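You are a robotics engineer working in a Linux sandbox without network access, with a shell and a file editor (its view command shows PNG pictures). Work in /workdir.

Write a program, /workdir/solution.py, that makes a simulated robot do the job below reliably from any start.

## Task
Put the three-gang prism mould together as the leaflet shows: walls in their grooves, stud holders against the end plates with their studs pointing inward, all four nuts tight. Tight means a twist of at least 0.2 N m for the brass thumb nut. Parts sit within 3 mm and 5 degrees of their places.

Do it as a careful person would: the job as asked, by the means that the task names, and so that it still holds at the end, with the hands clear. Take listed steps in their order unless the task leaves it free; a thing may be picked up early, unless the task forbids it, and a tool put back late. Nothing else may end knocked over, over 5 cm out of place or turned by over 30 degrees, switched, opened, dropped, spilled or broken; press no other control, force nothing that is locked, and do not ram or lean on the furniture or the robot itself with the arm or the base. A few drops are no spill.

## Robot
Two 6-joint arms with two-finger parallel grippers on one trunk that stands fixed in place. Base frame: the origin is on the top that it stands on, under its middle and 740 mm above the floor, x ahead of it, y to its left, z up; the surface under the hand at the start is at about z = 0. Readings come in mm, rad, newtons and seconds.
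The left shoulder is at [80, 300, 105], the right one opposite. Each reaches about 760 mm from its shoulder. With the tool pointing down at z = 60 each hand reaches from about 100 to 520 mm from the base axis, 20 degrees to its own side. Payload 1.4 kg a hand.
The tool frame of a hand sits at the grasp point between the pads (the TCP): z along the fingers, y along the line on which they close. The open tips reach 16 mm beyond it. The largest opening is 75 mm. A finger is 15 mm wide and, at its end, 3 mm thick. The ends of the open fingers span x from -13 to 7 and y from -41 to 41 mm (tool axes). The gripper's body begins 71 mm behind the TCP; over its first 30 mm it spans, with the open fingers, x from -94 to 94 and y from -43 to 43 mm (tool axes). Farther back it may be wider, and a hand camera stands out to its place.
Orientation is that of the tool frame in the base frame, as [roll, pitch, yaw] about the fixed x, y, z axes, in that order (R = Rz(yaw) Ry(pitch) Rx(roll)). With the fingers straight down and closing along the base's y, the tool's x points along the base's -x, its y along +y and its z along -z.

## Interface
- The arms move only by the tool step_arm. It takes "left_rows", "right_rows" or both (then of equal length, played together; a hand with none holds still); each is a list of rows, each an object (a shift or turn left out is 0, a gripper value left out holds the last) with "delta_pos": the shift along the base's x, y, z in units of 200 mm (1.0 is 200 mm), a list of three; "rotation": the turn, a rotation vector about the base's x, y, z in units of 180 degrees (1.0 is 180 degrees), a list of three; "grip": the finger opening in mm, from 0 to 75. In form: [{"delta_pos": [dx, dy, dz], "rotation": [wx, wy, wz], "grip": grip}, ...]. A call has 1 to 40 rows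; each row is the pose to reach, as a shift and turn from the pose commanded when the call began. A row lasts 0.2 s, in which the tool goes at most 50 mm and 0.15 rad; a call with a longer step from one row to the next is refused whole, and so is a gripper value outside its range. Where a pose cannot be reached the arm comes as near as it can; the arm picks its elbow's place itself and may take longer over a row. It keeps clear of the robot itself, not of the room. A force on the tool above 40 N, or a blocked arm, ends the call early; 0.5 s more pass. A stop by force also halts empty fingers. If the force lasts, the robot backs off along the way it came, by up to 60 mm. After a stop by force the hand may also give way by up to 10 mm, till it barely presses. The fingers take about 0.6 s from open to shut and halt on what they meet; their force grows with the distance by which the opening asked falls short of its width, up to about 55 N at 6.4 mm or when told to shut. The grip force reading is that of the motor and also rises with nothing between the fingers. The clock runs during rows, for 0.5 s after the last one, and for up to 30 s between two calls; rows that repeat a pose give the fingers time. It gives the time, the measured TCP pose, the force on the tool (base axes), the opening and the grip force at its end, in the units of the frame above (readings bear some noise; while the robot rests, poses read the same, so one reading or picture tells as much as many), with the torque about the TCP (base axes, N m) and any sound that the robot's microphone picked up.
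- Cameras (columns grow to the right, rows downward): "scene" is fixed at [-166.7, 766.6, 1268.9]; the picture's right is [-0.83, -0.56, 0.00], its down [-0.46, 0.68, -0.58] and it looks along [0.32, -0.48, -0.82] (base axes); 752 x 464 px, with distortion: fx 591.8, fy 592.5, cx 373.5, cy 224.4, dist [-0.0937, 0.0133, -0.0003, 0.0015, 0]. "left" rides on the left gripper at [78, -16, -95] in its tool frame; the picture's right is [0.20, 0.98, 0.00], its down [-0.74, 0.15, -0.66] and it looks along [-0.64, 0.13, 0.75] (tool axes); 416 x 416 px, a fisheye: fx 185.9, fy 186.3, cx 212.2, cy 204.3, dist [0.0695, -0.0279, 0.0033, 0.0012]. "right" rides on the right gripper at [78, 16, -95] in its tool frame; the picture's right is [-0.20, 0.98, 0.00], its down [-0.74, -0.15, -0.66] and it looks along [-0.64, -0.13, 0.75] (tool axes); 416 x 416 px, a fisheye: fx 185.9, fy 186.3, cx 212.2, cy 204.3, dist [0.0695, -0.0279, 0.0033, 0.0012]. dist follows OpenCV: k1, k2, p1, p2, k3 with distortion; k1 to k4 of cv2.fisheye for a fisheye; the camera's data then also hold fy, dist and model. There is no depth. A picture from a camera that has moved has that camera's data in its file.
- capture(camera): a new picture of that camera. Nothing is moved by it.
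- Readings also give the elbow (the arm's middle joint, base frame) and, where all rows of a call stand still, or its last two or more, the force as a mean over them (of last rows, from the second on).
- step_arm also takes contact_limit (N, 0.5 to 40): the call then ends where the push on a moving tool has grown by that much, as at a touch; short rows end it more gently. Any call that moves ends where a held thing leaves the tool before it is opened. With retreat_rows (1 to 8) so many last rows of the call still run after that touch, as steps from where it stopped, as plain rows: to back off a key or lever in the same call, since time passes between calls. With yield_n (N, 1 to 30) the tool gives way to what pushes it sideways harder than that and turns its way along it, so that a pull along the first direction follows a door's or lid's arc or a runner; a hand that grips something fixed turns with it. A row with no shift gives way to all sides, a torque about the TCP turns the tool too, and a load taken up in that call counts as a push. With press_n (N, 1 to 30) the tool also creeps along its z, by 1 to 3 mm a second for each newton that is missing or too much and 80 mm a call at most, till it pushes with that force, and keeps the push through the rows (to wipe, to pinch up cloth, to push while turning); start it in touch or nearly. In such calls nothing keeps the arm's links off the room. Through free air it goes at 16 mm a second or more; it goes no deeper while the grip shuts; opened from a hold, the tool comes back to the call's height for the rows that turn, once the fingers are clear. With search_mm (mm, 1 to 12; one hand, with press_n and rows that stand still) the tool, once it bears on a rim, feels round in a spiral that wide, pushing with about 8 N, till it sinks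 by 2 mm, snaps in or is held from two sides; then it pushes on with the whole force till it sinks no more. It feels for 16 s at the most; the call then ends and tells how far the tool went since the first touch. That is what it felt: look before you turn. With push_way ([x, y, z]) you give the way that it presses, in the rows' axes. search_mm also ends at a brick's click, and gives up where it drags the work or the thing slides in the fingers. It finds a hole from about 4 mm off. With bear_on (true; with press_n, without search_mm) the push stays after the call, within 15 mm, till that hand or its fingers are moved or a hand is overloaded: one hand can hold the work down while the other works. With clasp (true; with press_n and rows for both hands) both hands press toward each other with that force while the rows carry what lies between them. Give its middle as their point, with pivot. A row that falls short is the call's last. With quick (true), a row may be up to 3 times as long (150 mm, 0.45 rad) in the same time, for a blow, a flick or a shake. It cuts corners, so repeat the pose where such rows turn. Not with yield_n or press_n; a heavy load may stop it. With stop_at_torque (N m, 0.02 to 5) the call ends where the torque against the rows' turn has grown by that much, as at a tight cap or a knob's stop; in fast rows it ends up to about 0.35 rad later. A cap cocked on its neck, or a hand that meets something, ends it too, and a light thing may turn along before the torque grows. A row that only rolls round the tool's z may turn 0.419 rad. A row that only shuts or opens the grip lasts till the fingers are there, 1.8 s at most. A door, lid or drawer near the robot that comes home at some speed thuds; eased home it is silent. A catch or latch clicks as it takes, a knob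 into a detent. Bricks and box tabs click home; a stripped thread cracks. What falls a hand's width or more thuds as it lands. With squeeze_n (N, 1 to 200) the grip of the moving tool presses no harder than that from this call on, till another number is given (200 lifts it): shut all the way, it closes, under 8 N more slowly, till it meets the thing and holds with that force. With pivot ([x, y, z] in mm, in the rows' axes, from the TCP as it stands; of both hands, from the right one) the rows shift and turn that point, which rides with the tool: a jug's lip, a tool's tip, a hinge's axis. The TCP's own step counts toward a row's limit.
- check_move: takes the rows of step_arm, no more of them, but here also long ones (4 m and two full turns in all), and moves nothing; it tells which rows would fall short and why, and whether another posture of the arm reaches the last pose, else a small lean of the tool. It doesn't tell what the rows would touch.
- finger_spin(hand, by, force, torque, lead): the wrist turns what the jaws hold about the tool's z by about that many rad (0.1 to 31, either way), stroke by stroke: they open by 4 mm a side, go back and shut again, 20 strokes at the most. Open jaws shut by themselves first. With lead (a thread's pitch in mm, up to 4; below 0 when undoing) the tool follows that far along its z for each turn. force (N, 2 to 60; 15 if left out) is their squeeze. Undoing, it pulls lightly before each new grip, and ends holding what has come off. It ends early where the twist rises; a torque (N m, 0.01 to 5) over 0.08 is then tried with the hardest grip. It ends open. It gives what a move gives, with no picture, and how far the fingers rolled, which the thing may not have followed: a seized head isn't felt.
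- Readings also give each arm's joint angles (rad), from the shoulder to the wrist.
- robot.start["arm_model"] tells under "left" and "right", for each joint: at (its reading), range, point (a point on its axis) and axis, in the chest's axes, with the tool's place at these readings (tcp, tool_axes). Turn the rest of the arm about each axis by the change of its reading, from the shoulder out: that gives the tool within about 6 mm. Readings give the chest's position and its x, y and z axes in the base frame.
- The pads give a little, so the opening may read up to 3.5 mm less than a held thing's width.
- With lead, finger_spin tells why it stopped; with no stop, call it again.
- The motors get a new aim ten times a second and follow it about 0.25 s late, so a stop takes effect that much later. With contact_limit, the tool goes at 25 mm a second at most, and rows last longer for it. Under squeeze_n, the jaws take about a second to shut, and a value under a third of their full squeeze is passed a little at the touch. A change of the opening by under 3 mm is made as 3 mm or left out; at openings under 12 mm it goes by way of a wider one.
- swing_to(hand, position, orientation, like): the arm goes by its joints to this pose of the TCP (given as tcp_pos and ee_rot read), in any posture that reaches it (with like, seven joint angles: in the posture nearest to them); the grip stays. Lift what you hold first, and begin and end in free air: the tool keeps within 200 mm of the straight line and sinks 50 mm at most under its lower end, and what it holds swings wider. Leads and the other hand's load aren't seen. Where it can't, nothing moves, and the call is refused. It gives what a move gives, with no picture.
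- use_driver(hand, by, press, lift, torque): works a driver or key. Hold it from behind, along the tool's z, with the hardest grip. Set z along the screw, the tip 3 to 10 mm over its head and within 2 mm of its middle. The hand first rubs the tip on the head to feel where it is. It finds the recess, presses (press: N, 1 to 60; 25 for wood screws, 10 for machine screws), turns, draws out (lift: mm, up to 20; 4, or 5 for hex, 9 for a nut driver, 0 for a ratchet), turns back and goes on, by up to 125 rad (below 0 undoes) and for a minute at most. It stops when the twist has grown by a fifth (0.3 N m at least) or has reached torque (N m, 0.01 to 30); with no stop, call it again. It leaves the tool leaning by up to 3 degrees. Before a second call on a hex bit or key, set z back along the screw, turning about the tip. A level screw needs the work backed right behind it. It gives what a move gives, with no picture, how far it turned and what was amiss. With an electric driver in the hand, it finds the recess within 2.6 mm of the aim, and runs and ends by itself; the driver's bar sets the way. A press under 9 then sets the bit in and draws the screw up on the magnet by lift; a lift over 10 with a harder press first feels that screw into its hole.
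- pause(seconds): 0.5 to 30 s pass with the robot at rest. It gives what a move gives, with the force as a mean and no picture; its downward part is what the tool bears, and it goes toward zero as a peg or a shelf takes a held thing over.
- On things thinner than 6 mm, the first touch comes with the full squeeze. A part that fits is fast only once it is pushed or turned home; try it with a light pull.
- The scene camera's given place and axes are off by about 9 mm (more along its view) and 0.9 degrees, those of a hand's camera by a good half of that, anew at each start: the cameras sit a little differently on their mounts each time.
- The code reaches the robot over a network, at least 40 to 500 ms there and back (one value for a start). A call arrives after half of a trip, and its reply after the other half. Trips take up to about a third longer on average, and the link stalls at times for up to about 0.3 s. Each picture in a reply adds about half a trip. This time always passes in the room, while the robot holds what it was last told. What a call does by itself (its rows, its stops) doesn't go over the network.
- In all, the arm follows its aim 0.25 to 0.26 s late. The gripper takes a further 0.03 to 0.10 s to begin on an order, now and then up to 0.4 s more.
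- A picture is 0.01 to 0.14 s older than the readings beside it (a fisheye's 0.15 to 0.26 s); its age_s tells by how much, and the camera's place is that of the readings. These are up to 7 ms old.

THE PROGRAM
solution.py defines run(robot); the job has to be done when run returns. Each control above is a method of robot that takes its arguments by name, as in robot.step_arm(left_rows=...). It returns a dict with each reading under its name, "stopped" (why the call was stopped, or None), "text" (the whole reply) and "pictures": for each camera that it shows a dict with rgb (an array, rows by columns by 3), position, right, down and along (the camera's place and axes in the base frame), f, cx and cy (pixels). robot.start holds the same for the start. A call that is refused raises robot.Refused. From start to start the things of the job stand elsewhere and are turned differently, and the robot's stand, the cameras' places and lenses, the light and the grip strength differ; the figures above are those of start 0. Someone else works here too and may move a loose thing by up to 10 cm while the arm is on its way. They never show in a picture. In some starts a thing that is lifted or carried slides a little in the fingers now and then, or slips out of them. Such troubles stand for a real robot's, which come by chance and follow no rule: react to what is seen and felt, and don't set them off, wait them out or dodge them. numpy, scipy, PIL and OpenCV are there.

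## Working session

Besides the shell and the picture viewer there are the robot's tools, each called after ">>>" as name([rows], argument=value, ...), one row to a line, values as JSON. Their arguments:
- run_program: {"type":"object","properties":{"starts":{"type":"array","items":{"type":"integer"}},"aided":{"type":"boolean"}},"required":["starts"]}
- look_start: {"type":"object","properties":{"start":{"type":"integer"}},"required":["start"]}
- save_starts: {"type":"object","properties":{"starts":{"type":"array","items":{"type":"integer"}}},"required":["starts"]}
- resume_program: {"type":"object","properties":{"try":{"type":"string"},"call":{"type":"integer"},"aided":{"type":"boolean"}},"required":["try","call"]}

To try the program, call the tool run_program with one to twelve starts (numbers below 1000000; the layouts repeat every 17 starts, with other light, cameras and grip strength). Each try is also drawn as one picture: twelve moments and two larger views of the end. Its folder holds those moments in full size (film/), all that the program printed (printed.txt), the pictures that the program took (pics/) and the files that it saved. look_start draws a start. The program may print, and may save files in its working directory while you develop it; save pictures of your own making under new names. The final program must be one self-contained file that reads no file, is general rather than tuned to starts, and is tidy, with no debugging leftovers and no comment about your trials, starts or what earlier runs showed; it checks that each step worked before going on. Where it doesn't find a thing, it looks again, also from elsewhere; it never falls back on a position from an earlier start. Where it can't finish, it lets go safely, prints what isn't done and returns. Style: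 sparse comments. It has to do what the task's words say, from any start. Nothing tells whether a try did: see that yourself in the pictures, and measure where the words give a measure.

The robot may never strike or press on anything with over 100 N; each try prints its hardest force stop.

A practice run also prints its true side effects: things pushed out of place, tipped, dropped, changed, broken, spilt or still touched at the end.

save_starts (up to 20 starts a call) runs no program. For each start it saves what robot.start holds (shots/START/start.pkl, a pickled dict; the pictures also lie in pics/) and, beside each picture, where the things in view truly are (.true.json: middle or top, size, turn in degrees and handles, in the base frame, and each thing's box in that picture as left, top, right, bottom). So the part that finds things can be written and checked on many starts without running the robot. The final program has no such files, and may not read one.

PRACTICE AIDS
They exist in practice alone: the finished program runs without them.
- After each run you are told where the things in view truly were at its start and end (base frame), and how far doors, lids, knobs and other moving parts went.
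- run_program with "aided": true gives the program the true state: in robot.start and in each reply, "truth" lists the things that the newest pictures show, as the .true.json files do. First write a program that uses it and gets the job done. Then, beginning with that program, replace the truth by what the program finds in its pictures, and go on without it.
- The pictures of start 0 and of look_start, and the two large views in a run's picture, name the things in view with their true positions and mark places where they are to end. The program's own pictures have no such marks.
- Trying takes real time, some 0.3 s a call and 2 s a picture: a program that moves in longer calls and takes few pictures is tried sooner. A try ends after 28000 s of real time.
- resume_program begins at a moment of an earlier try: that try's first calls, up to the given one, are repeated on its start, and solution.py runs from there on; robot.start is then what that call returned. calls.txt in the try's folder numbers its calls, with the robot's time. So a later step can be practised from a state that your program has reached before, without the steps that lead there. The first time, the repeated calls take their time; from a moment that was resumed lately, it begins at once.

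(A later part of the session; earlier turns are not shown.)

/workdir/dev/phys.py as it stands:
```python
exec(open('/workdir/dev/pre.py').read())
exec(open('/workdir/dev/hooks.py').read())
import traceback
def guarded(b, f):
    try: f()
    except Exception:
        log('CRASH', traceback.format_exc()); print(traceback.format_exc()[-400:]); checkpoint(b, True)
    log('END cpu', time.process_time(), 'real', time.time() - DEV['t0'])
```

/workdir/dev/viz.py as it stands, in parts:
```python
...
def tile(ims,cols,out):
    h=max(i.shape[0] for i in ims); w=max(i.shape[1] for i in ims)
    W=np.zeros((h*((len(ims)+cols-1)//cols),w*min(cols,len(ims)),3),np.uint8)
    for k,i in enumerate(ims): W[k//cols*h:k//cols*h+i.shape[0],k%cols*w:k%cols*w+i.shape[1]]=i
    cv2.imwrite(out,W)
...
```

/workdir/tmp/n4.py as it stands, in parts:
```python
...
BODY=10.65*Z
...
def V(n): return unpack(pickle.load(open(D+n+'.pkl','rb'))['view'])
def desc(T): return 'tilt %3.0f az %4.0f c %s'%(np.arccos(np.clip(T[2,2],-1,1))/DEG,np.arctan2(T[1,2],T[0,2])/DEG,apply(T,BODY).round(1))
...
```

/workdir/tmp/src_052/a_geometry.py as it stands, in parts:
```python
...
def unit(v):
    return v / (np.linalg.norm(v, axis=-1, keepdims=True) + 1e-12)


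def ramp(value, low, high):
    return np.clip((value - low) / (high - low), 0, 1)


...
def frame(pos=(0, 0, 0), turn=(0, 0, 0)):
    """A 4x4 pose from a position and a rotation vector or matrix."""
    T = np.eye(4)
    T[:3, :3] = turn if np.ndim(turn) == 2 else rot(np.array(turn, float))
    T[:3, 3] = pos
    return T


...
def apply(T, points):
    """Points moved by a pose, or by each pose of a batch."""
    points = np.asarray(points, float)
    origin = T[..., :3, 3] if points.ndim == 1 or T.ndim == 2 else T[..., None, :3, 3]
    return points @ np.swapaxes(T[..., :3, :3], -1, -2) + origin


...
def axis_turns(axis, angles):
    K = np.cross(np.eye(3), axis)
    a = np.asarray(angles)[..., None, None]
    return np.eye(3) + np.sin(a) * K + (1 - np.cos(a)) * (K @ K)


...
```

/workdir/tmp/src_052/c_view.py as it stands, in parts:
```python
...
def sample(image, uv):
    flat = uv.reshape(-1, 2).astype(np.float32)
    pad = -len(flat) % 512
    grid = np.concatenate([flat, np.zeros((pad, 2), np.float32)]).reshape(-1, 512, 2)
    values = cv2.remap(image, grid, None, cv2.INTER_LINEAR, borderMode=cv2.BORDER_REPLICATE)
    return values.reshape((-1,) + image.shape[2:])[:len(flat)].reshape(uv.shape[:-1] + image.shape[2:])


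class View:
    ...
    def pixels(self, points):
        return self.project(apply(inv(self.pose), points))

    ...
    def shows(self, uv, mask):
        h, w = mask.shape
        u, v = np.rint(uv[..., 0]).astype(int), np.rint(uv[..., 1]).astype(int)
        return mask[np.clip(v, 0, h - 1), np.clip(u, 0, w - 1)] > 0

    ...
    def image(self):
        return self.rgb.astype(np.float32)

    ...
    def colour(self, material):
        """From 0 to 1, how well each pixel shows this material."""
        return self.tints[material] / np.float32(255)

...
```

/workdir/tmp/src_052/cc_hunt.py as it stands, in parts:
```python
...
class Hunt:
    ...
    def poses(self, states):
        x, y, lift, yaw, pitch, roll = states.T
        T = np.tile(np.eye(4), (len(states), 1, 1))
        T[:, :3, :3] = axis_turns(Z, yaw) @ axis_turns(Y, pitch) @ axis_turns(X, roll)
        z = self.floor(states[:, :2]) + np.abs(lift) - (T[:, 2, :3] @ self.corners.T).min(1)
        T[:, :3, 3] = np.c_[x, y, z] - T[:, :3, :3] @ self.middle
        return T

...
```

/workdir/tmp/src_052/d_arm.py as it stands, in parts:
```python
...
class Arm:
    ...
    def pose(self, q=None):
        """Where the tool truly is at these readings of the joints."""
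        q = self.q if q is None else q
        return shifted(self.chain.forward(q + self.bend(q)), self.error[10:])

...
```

View /workdir/tmp/n4.jpg

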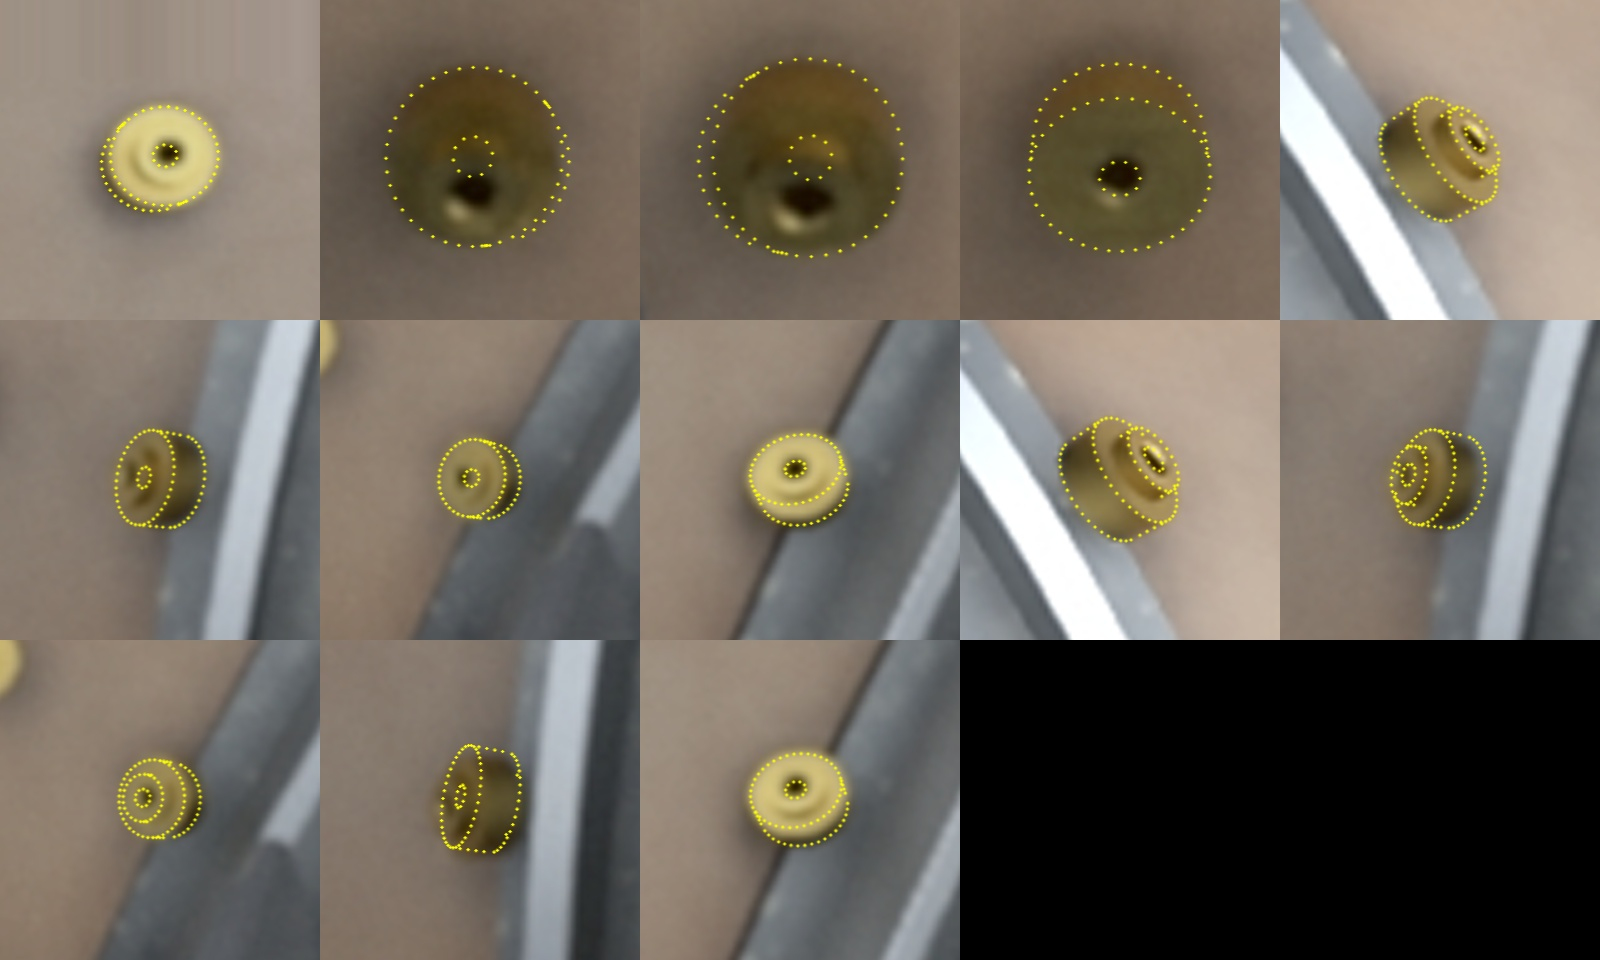

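```bash
cd /workdir; cat > tmp/n5.py <<'EOF'
exec(open('/workdir/tmp/n4.py').read().split("if __name__")[0])
CIRCLE=axis_turns(Z,np.arange(16)*np.pi/8)@X
RINGS=np.array([r*CIRCLE+z*Z for r,z in ((13,5.3),(13,16),(7.8,0),(7.8,6),(2.9,0),(2.9,16))])
def likeness(view,poses,dbg=None):
    centre=apply(poses[0],BODY); eye=view.pose[:3,3]
    zoom=2*np.linalg.norm(centre-eye)/view.focal[0]
    uv0=view.pixels(centre)
    grid=uv0+np.stack(np.meshgrid(*[np.arange(-48,49)]*2),-1)/zoom
    grey=np.log(sample(view.image(),grid).mean(-1)+6)
    pit=ramp(cv2.morphologyEx(grey,cv2.MORPH_BLACKHAT,cv2.getStructuringElement(cv2.MORPH_ELLIPSE,(19,19))),0.1,0.6)
    brass=cv2.morphologyEx(sample(view.colour('brass'),grid),cv2.MORPH_CLOSE,np.ones((11,11)))
    seen=view.shows(grid,view.open)
    cues=(np.stack([2*brass-1,2*pit*brass-0.7],-1)*seen[...,None]).astype(np.float32)
    if dbg is not None: dbg.append(up(np.uint8(np.clip(np.dstack([cues[...,1],cues[...,0],cues[...,0]])*127+127,0,255)),3)); dbg.append(up(np.uint8(sample(view.image(),grid)),3))
    scores=[]
    for T in poses:
        uv=np.rint(16*((view.pixels(apply(T,RINGS.reshape(-1,3)))-uv0)*zoom+34)).astype(np.int32).reshape(6,-1,2)
        body,hole=np.zeros((2,69,69),np.uint8)
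        for pair in (uv[:2],uv[2:4]): cv2.fillConvexPoly(body,cv2.convexHull(pair.reshape(-1,2)),1,shift=4)
        facing=unit(eye-centre)@T[:3,2]
        if abs(facing)>0.2: cv2.fillConvexPoly(hole,uv[4+int(facing>0)],W,shift=4)
        scores.append(cv2.matchTemplate(cues,np.dstack([body,hole]).astype(np.float32),cv2.TM_CCORR).max())
    return np.array(scores)/2000
W=4
def attitudes(c):
    turns=[(t,y) for t in range(0,181,9) for y in np.linspace(0,360,1+int(36*np.sin(t*DEG)),endpoint=False)]
    return np.array([frame(c,rot(Z*y*DEG)@rot(X*t*DEG))@frame(-BODY) for t,y in turns])
cu=[]
def test(names,c):
    views=[V(n) if isinstance(n,str) else n for n in names]; t0=time.time(); poses=attitudes(np.array(c,float))
    s=np.mean([likeness(v,poses,cu if len(views)==1 else None) for v in views],0)
    print(names,'%.1fs'%(time.time()-t0),[int(np.linalg.norm(v.pose[:3,3]-c)) for v in views])
    kept=[]
    for i in np.argsort(-s):
        T=poses[i]
        if all(T[:3,2]@K[:3,2]<0.8 for K in kept):
            kept.append(T); print('   %.3f %s'%(s[i],desc(T)))
            if len(kept)>2: break
if __name__=='__main__':
    for n in ('1192_survey','1195_sight_nut','1197_sight_nut'): test([n],(154,-121,5.4))
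    test(['1192_survey','1195_sight_nut'],(154,-121,5.4))
    test(['1173_sight_nut'],(257,-208,10.6))
    for n in (['1017_mould'],['1020_mould'],['1022_survey'],['1190_survey'],['1017_mould','1020_mould','1022_survey'],['1188_mould','1190_survey']): test(n,(305,-111,10))
    tile(cu,6,'tmp/n4.jpg')
EOF
python3 tmp/n5.py
```

```text
['1192_survey'] 0.5s [279]
   1.700 tilt 180 az  -90 c [ 154.  -121.     5.4]
   1.688 tilt   9 az  150 c [ 154.  -121.     5.4]
   1.458 tilt  36 az   57 c [ 154.  -121.     5.4]
['1195_sight_nut'] 0.5s [147]
   1.281 tilt 171 az   30 c [ 154.  -121.     5.4]
   1.252 tilt   9 az   30 c [ 154.  -121.     5.4]
   1.036 tilt  36 az  123 c [ 154.  -121.     5.4]
['1197_sight_nut'] 0.5s [132]
   1.261 tilt 171 az   30 c [ 154.  -121.     5.4]
   1.201 tilt   9 az   30 c [ 154.  -121.     5.4]
   1.027 tilt  36 az  123 c [ 154.  -121.     5.4]
['1192_survey', '1195_sight_nut'] 1.0s [279, 147]
   1.469 tilt 180 az  -90 c [ 154.  -121.     5.4]
   1.453 tilt   9 az   90 c [ 154.  -121.     5.4]
   1.209 tilt  36 az   -8 c [ 154.  -121.     5.4]
['1173_sight_nut'] 0.5s [140]
   1.300 tilt 162 az   -0 c [ 257.  -208.    10.6]
   1.288 tilt   9 az -150 c [ 257.  -208.    10.6]
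   1.119 tilt  45 az  173 c [ 257.  -208.    10.6]
['1017_mould'] 0.5s [238]
   1.020 tilt 126 az    6 c [ 305. -111.   10.]
   0.914 tilt  54 az -174 c [ 305. -111.   10.]
   0.895 tilt  54 az -126 c [ 305. -111.   10.]
['1020_mould'] 0.5s [284]
   0.776 tilt  99 az  140 c [ 305. -111.   10.]
   0.773 tilt  99 az -130 c [ 305. -111.   10.]
   0.737 tilt  90 az -178 c [ 305. -111.   10.]
['1022_survey'] 0.5s [327]
   0.966 tilt  63 az -166 c [ 305. -111.   10.]
   0.905 tilt 144 az    8 c [ 305. -111.   10.]
   0.831 tilt  63 az -123 c [ 305. -111.   10.]
['1190_survey'] 0.5s [302]
   1.565 tilt 144 az    8 c [ 305. -111.   10.]
   1.542 tilt  45 az  173 c [ 305. -111.   10.]
   1.282 tilt  45 az  118 c [ 305. -111.   10.]
['1017_mould', '1020_mould', '1022_survey'] 1.5s [238, 284, 327]
   0.854 tilt  63 az -166 c [ 305. -111.   10.]
   0.830 tilt 126 az    6 c [ 305. -111.   10.]
   0.793 tilt  99 az  140 c [ 305. -111.   10.]
['1188_mould', '1190_survey'] 1.0s [258, 302]
   1.077 tilt  63 az  172 c [ 305. -111.   10.]
   1.006 tilt 135 az    7 c [ 305. -111.   10.]
   0.968 tilt  45 az -145 c [ 305. -111.   10.]
```

View /workdir/tmp/n4.jpg

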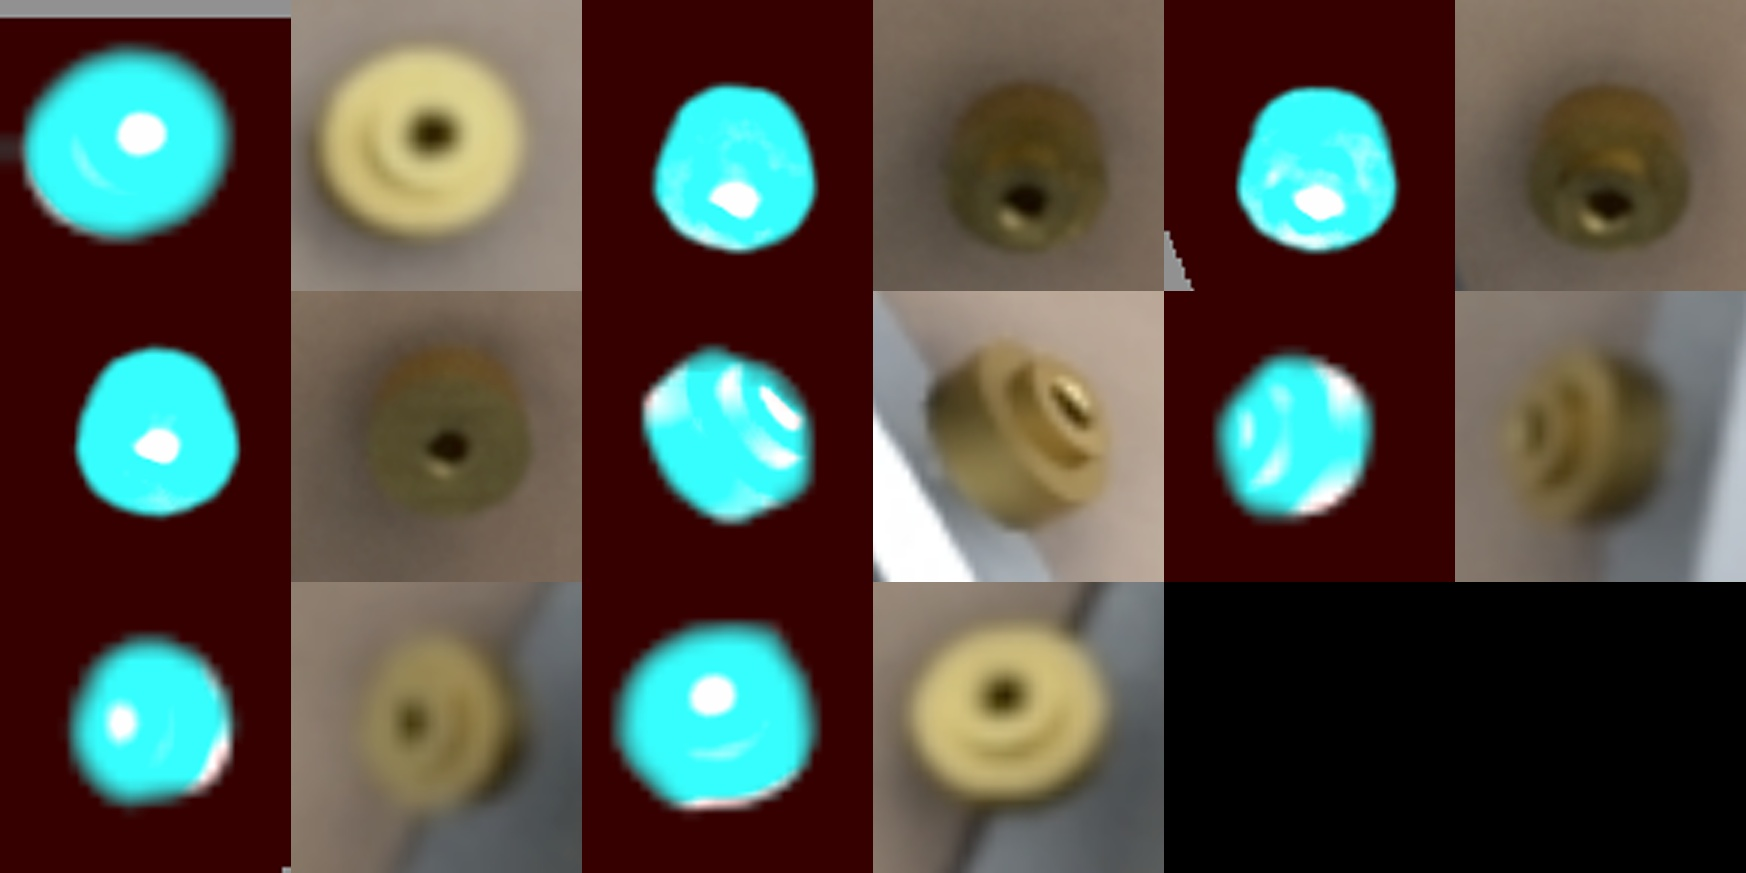

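```bash
cd /workdir; cat > tmp/n6.py <<'EOF'
exec(open('/workdir/tmp/n5.py').read().split("if __name__=='__main__':\n    for n")[0])
def likeness(view,poses,dbg=None):
    centre=apply(poses[0],BODY); eye=view.pose[:3,3]
    uv0=view.pixels(centre)
    across=unit(np.cross(centre-eye,(0.3,0.5,0))); axes=np.array([across,np.cross(unit(centre-eye),across)])
    grid=view.pixels(centre+np.stack(np.meshgrid(*[np.arange(-50,51)/2]*2),-1)@axes)
    grey=np.log(sample(view.image(),grid).mean(-1)+6)
    disc=lambda n: cv2.getStructuringElement(cv2.MORPH_ELLIPSE,(n,n))
    brass=cv2.erode(cv2.dilate(sample(view.colour('brass'),grid),disc(9)),disc(11))
    pit=ramp(cv2.morphologyEx(grey,cv2.MORPH_BLACKHAT,disc(19)),0.1,0.7)*cv2.erode(brass,disc(7))
    seen=view.shows(grid,view.open)
    outline=cv2.GaussianBlur((2*brass-1)*seen,(0,0),2)
    if dbg is not None: dbg.append(up(np.uint8(np.clip(np.dstack([2*pit-1,outline,outline])*127+127,0,255)),3)); dbg.append(up(np.uint8(sample(view.image(),grid)),3))
    scores=[]
    for T in poses:
        P=apply(T,RINGS.reshape(-1,3))-eye; P=P/(P@(centre-eye))[:,None]*np.sum((centre-eye)**2)
        uv=np.rint(16*(2*P@axes.T+34)).astype(np.int32).reshape(6,-1,2)
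        body,hole=np.zeros((2,69,69),np.float32)
        for pair in (uv[:2],uv[2:4]): cv2.fillConvexPoly(body,cv2.convexHull(pair.reshape(-1,2)),1,shift=4)
        facing=unit(eye-centre)@T[:3,2]
        if abs(facing)>0.2: cv2.fillConvexPoly(hole,uv[4+int(facing>0)],1,shift=4)
        _,best,_,(u,v)=cv2.minMaxLoc(cv2.matchTemplate(outline,body,cv2.TM_CCORR))
        scores.append(best+W*np.sum(hole*(pit[v:v+69,u:u+69]-0.15)))
    return np.array(scores)/2000
W=6
if __name__=='__main__':
    for n in ('1192_survey','1195_sight_nut','1197_sight_nut'): test([n],(154,-121,5.4))
    test(['1192_survey','1195_sight_nut'],(154,-121,5.4))
    test(['1173_sight_nut'],(257,-208,10.6))
    for n in (['1017_mould'],['1020_mould'],['1022_survey'],['1190_survey'],['1017_mould','1020_mould','1022_survey'],['1188_mould','1190_survey']): test(n,(305,-111,10))
    tile(cu,6,'tmp/n4.jpg')
EOF
python3 tmp/n6.py
```

```text
['1192_survey'] 0.3s [279]
   1.109 tilt 171 az   90 c [ 154.  -121.     5.4]
   1.076 tilt   9 az  150 c [ 154.  -121.     5.4]
   0.933 tilt  36 az   57 c [ 154.  -121.     5.4]
['1195_sight_nut'] 0.3s [147]
   1.052 tilt 171 az   30 c [ 154.  -121.     5.4]
   1.035 tilt  18 az   60 c [ 154.  -121.     5.4]
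   0.886 tilt  36 az  -25 c [ 154.  -121.     5.4]
['1197_sight_nut'] 0.3s [132]
   1.040 tilt 171 az   30 c [ 154.  -121.     5.4]
   1.018 tilt  18 az   30 c [ 154.  -121.     5.4]
   0.868 tilt  36 az  123 c [ 154.  -121.     5.4]
['1192_survey', '1195_sight_nut'] 0.6s [279, 147]
   1.060 tilt 171 az   90 c [ 154.  -121.     5.4]
   1.036 tilt   9 az   90 c [ 154.  -121.     5.4]
   0.874 tilt  36 az   -8 c [ 154.  -121.     5.4]
['1173_sight_nut'] 0.3s [140]
   1.058 tilt 162 az   -0 c [ 257.  -208.    10.6]
   1.053 tilt  18 az  180 c [ 257.  -208.    10.6]
   0.876 tilt  27 az  -69 c [ 257.  -208.    10.6]
['1017_mould'] 0.3s [238]
   0.571 tilt 117 az  -14 c [ 305. -111.   10.]
   0.570 tilt  63 az -112 c [ 305. -111.   10.]
   0.567 tilt  99 az  140 c [ 305. -111.   10.]
['1020_mould'] 0.3s [284]
   0.484 tilt  72 az -162 c [ 305. -111.   10.]
   0.480 tilt 108 az   23 c [ 305. -111.   10.]
   0.476 tilt  72 az  157 c [ 305. -111.   10.]
['1022_survey'] 0.3s [327]
   0.749 tilt  63 az -155 c [ 305. -111.   10.]
   0.694 tilt 144 az    8 c [ 305. -111.   10.]
   0.661 tilt  81 az  170 c [ 305. -111.   10.]
['1190_survey'] 0.3s [302]
   1.121 tilt 144 az    8 c [ 305. -111.   10.]
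   1.097 tilt  54 az  174 c [ 305. -111.   10.]
   0.951 tilt  36 az  123 c [ 305. -111.   10.]
['1017_mould', '1020_mould', '1022_survey'] 0.9s [238, 284, 327]
   0.590 tilt  63 az -166 c [ 305. -111.   10.]
   0.554 tilt  90 az  163 c [ 305. -111.   10.]
   0.547 tilt  99 az   20 c [ 305. -111.   10.]
['1188_mould', '1190_survey'] 0.6s [258, 302]
   0.750 tilt  63 az -177 c [ 305. -111.   10.]
   0.699 tilt 144 az    8 c [ 305. -111.   10.]
   0.674 tilt  63 az  139 c [ 305. -111.   10.]
```

View /workdir/tmp/n4.jpg

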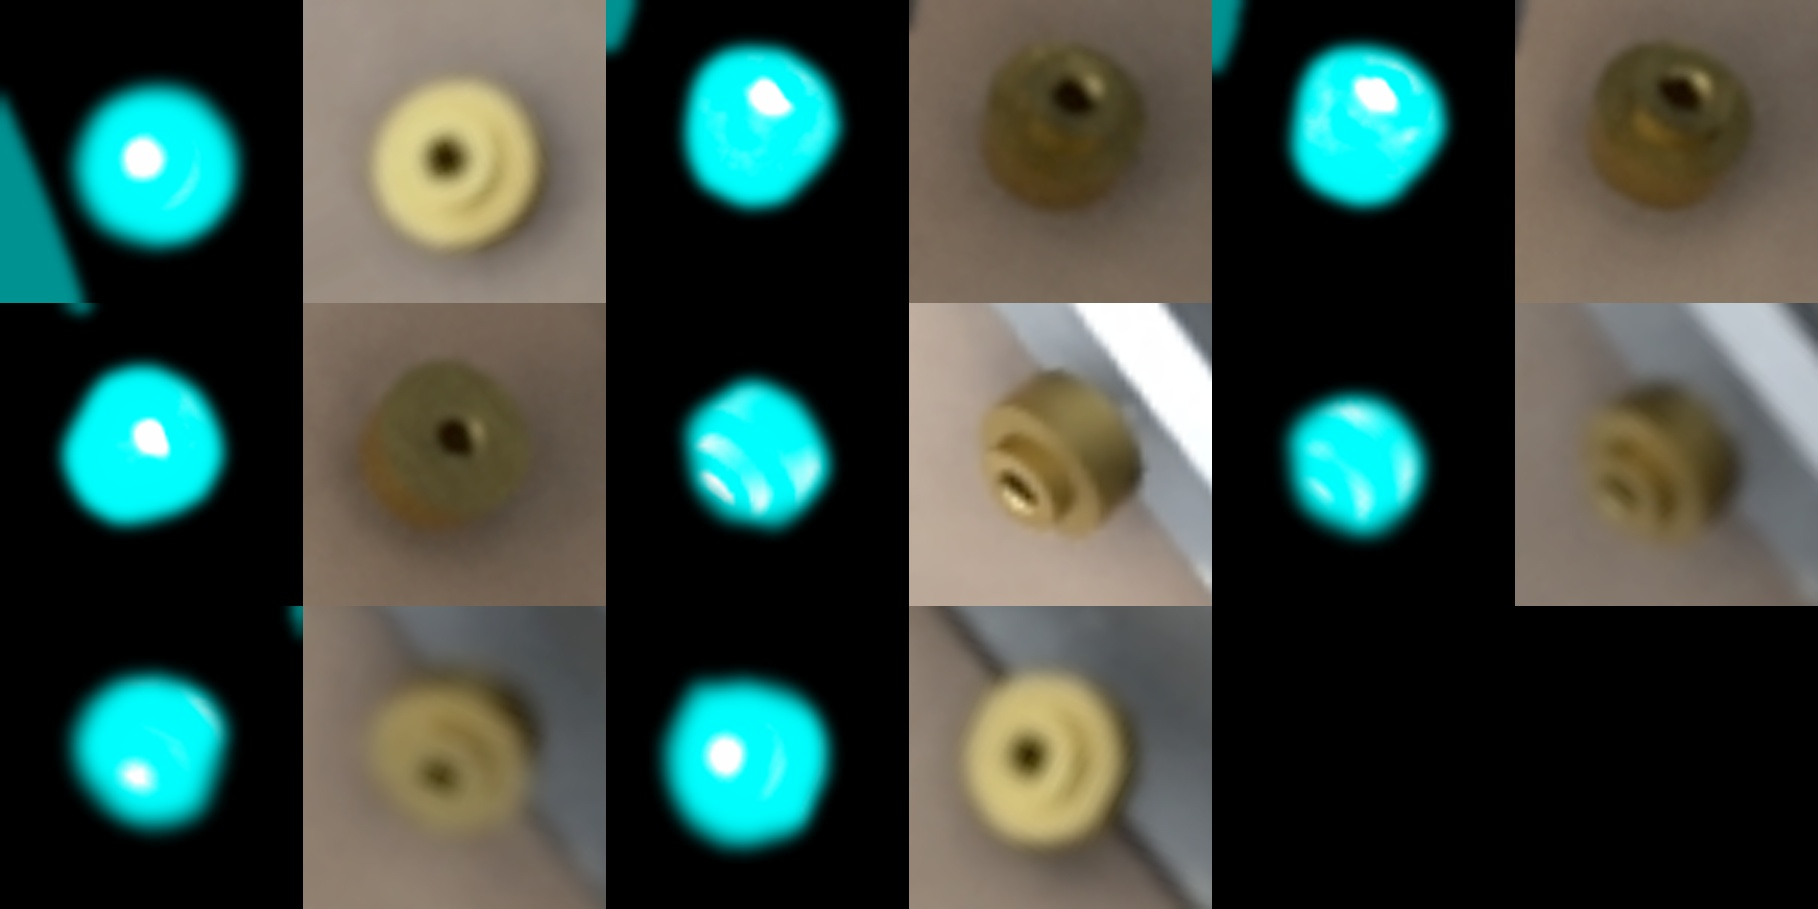

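```bash
cd /workdir; grep -h "RESULT nut" runs/04*_start*/log.txt runs/052_start{89,9?}/log.txt | sed 's/.*nut [0-9] \[//; s/\].*//' | awk '{print int($3+0.5)}' | sort -n | uniq -c | tr '\n' ';'; echo; grep -n "nut" runs/033_start45/log.txt | sed -n '/734/,+25p' | cut -c1-170 | head -30; grep -n "nut" tmp/w*.py | head; grep -n "hidden(" src/*.py
```

```text
      1 4;      5 5;     45 6;     60 7;     30 8;      9 9;      1 10;
828:[734 1392s] LOST nut [109.87 -14.05  25.52]
832:[737 1397s] found nut [113.  -9.   0.]
833:[737 1397s] weighed nut [0.86] 39.85 [113.  -9.  -4.] 158 [-0.  0.  1.]
834:[737 1397s] PLAN nut 5.99 left [113.02  -8.91   0.  ] [ 0.41  0.   -0.91] [468.88  39.06  60.  ] True [5.99 6.65 6.5 ]
836:[740 1403s] review nut True 0.84 [0.76] 61.74 [-3.41 -4.78  0.97]
837:[741 1404s] sight nut [ 0.01 -0.25  0.75] [-0.09 -0.09  0.  ] 1.00 61.69
839:[743 1406s] sight nut [-0.51 -0.58  0.47] [-0.07  0.02 -0.  ] 0.96 62.37
841:[745 1408s] sight nut [0.46 0.33 0.78] [-0.14 -0.01 -0.  ] 0.97 64.95
859:[757 1432s] RESULT nut 0 [0.58 0.66 6.21] [-0.21  0.26 -0.79]
866:[765 1446s] nut height [-0.24  0.57  5.24] 0.95 62.37
869:[768 1450s] nut height [-0.32  0.6   5.65] 0.91 64.10
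877:[786 1491s] nut height [-0.34  0.62  4.35] 0.93 65.33
885:[804 1532s] nut height [-0.28  0.53  3.22] 0.91 64.66
893:[820 1571s] nut height [-0.3   0.57  2.03] 0.89 64.89
901:[838 1612s] nut height [-0.28  0.54  0.78] 0.94 64.54
910:[854 1644s] nut height [-0.3   0.51  0.04] 0.95 63.89
915:[865 1658s] PLAN nut 1.93 right [166.92 -51.05   0.  ] [ 0.  0. -1.] [ 358.35 -145.02   60.  ] True [1.93 1.93]
918:[869 1669s] review nut True 1.00 [0.84] 49.75 [-2.39  0.67  3.5 ]
919:[869 1669s] sight nut [-0.04  0.03  3.58] [ 0.01 -0.01 -0.  ] 0.99 49.78
921:[871 1671s] sight nut [-0.34  0.44  0.31] [0.04 0.02 0.  ] 0.91 50.87
923:[875 1675s] sight nut [0.39 0.01 0.4 ] [0.09 0.06 0.  ] 0.99 52.88
938:[886 1699s] RESULT nut 0 [-0.08 -0.45  6.83] [-0.13  0.13  0.36]
945:[894 1717s] nut height [0.27 0.17 6.11] 0.95 50.43
948:[897 1721s] nut height [0.42 0.14 5.94] 0.95 51.72
956:[915 1768s] nut height [0.45 0.1  3.58] 0.96 51.69
964:[933 1815s] nut height [0.41 0.02 1.19] 0.97 51.77
tmp/w11.py:6:    nuts=[p for p in b.parts if p.kind=='nut']
tmp/w11.py:7:    for n in nuts[1:]: n.kind='leaflet'
tmp/w11.py:8:    n=nuts[0]; P=n.pose.copy(); print(run,c,P[:3,3])
tmp/w11.py:10:        n.pose=b.rested('nut', flat_pose(P[0,3],P[1,3],0,yaw*DEG)@laid('nut',90*Y))
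tmp/w11.py:13:            m=b.plan('nut', seats('nut')[1])
tmp/w4.py:6:g=KINDS['nut'].grasps[-1]; print(apply(g,finger_points(FINGER_OUTLINE,1,0)).round(1))
tmp/w4.py:23:ns=[p for p in b.parts if p.kind=='nut']
tmp/w4.py:26:test(n,seats('nut')[0],'nut bay',[B@mid('nut',x,y+dy,18,0,0*X) for x in (-40,30) for y in (0,50) for dy in (-6,-3,0,3,6)])
tmp/w4.py:27:test(n,seats('nut')[0],'nut side',[mid('nut',300,y,13,yaw,90*DEG*X) for y in (250,-500) for yaw in (0,45,90,135,180,270)])
tmp/w4.py:28:test(n,seats('nut')[0],'nut over',[mid('nut',300,y,8,0,180*DEG*X) for y in (250,-500)])
src/cc_hunt.py:38:def hidden(points, view, things):
src/cc_hunt.py:46:    points = points[view.sees(points) & ~hidden(points, view, covers)]
src/fa_survey.py:141:        return self.covered(view, view.pose[None], points, view.open)[0] * ~hidden(points, view, self.scenery(*skip))
src/h_job.py:74:        back = back[~hidden(beyond, view, [(BARE_HOLDER, T @ frame((0, 3, 0)))]) & view.shows(view.pixels(back), view.open)]
```

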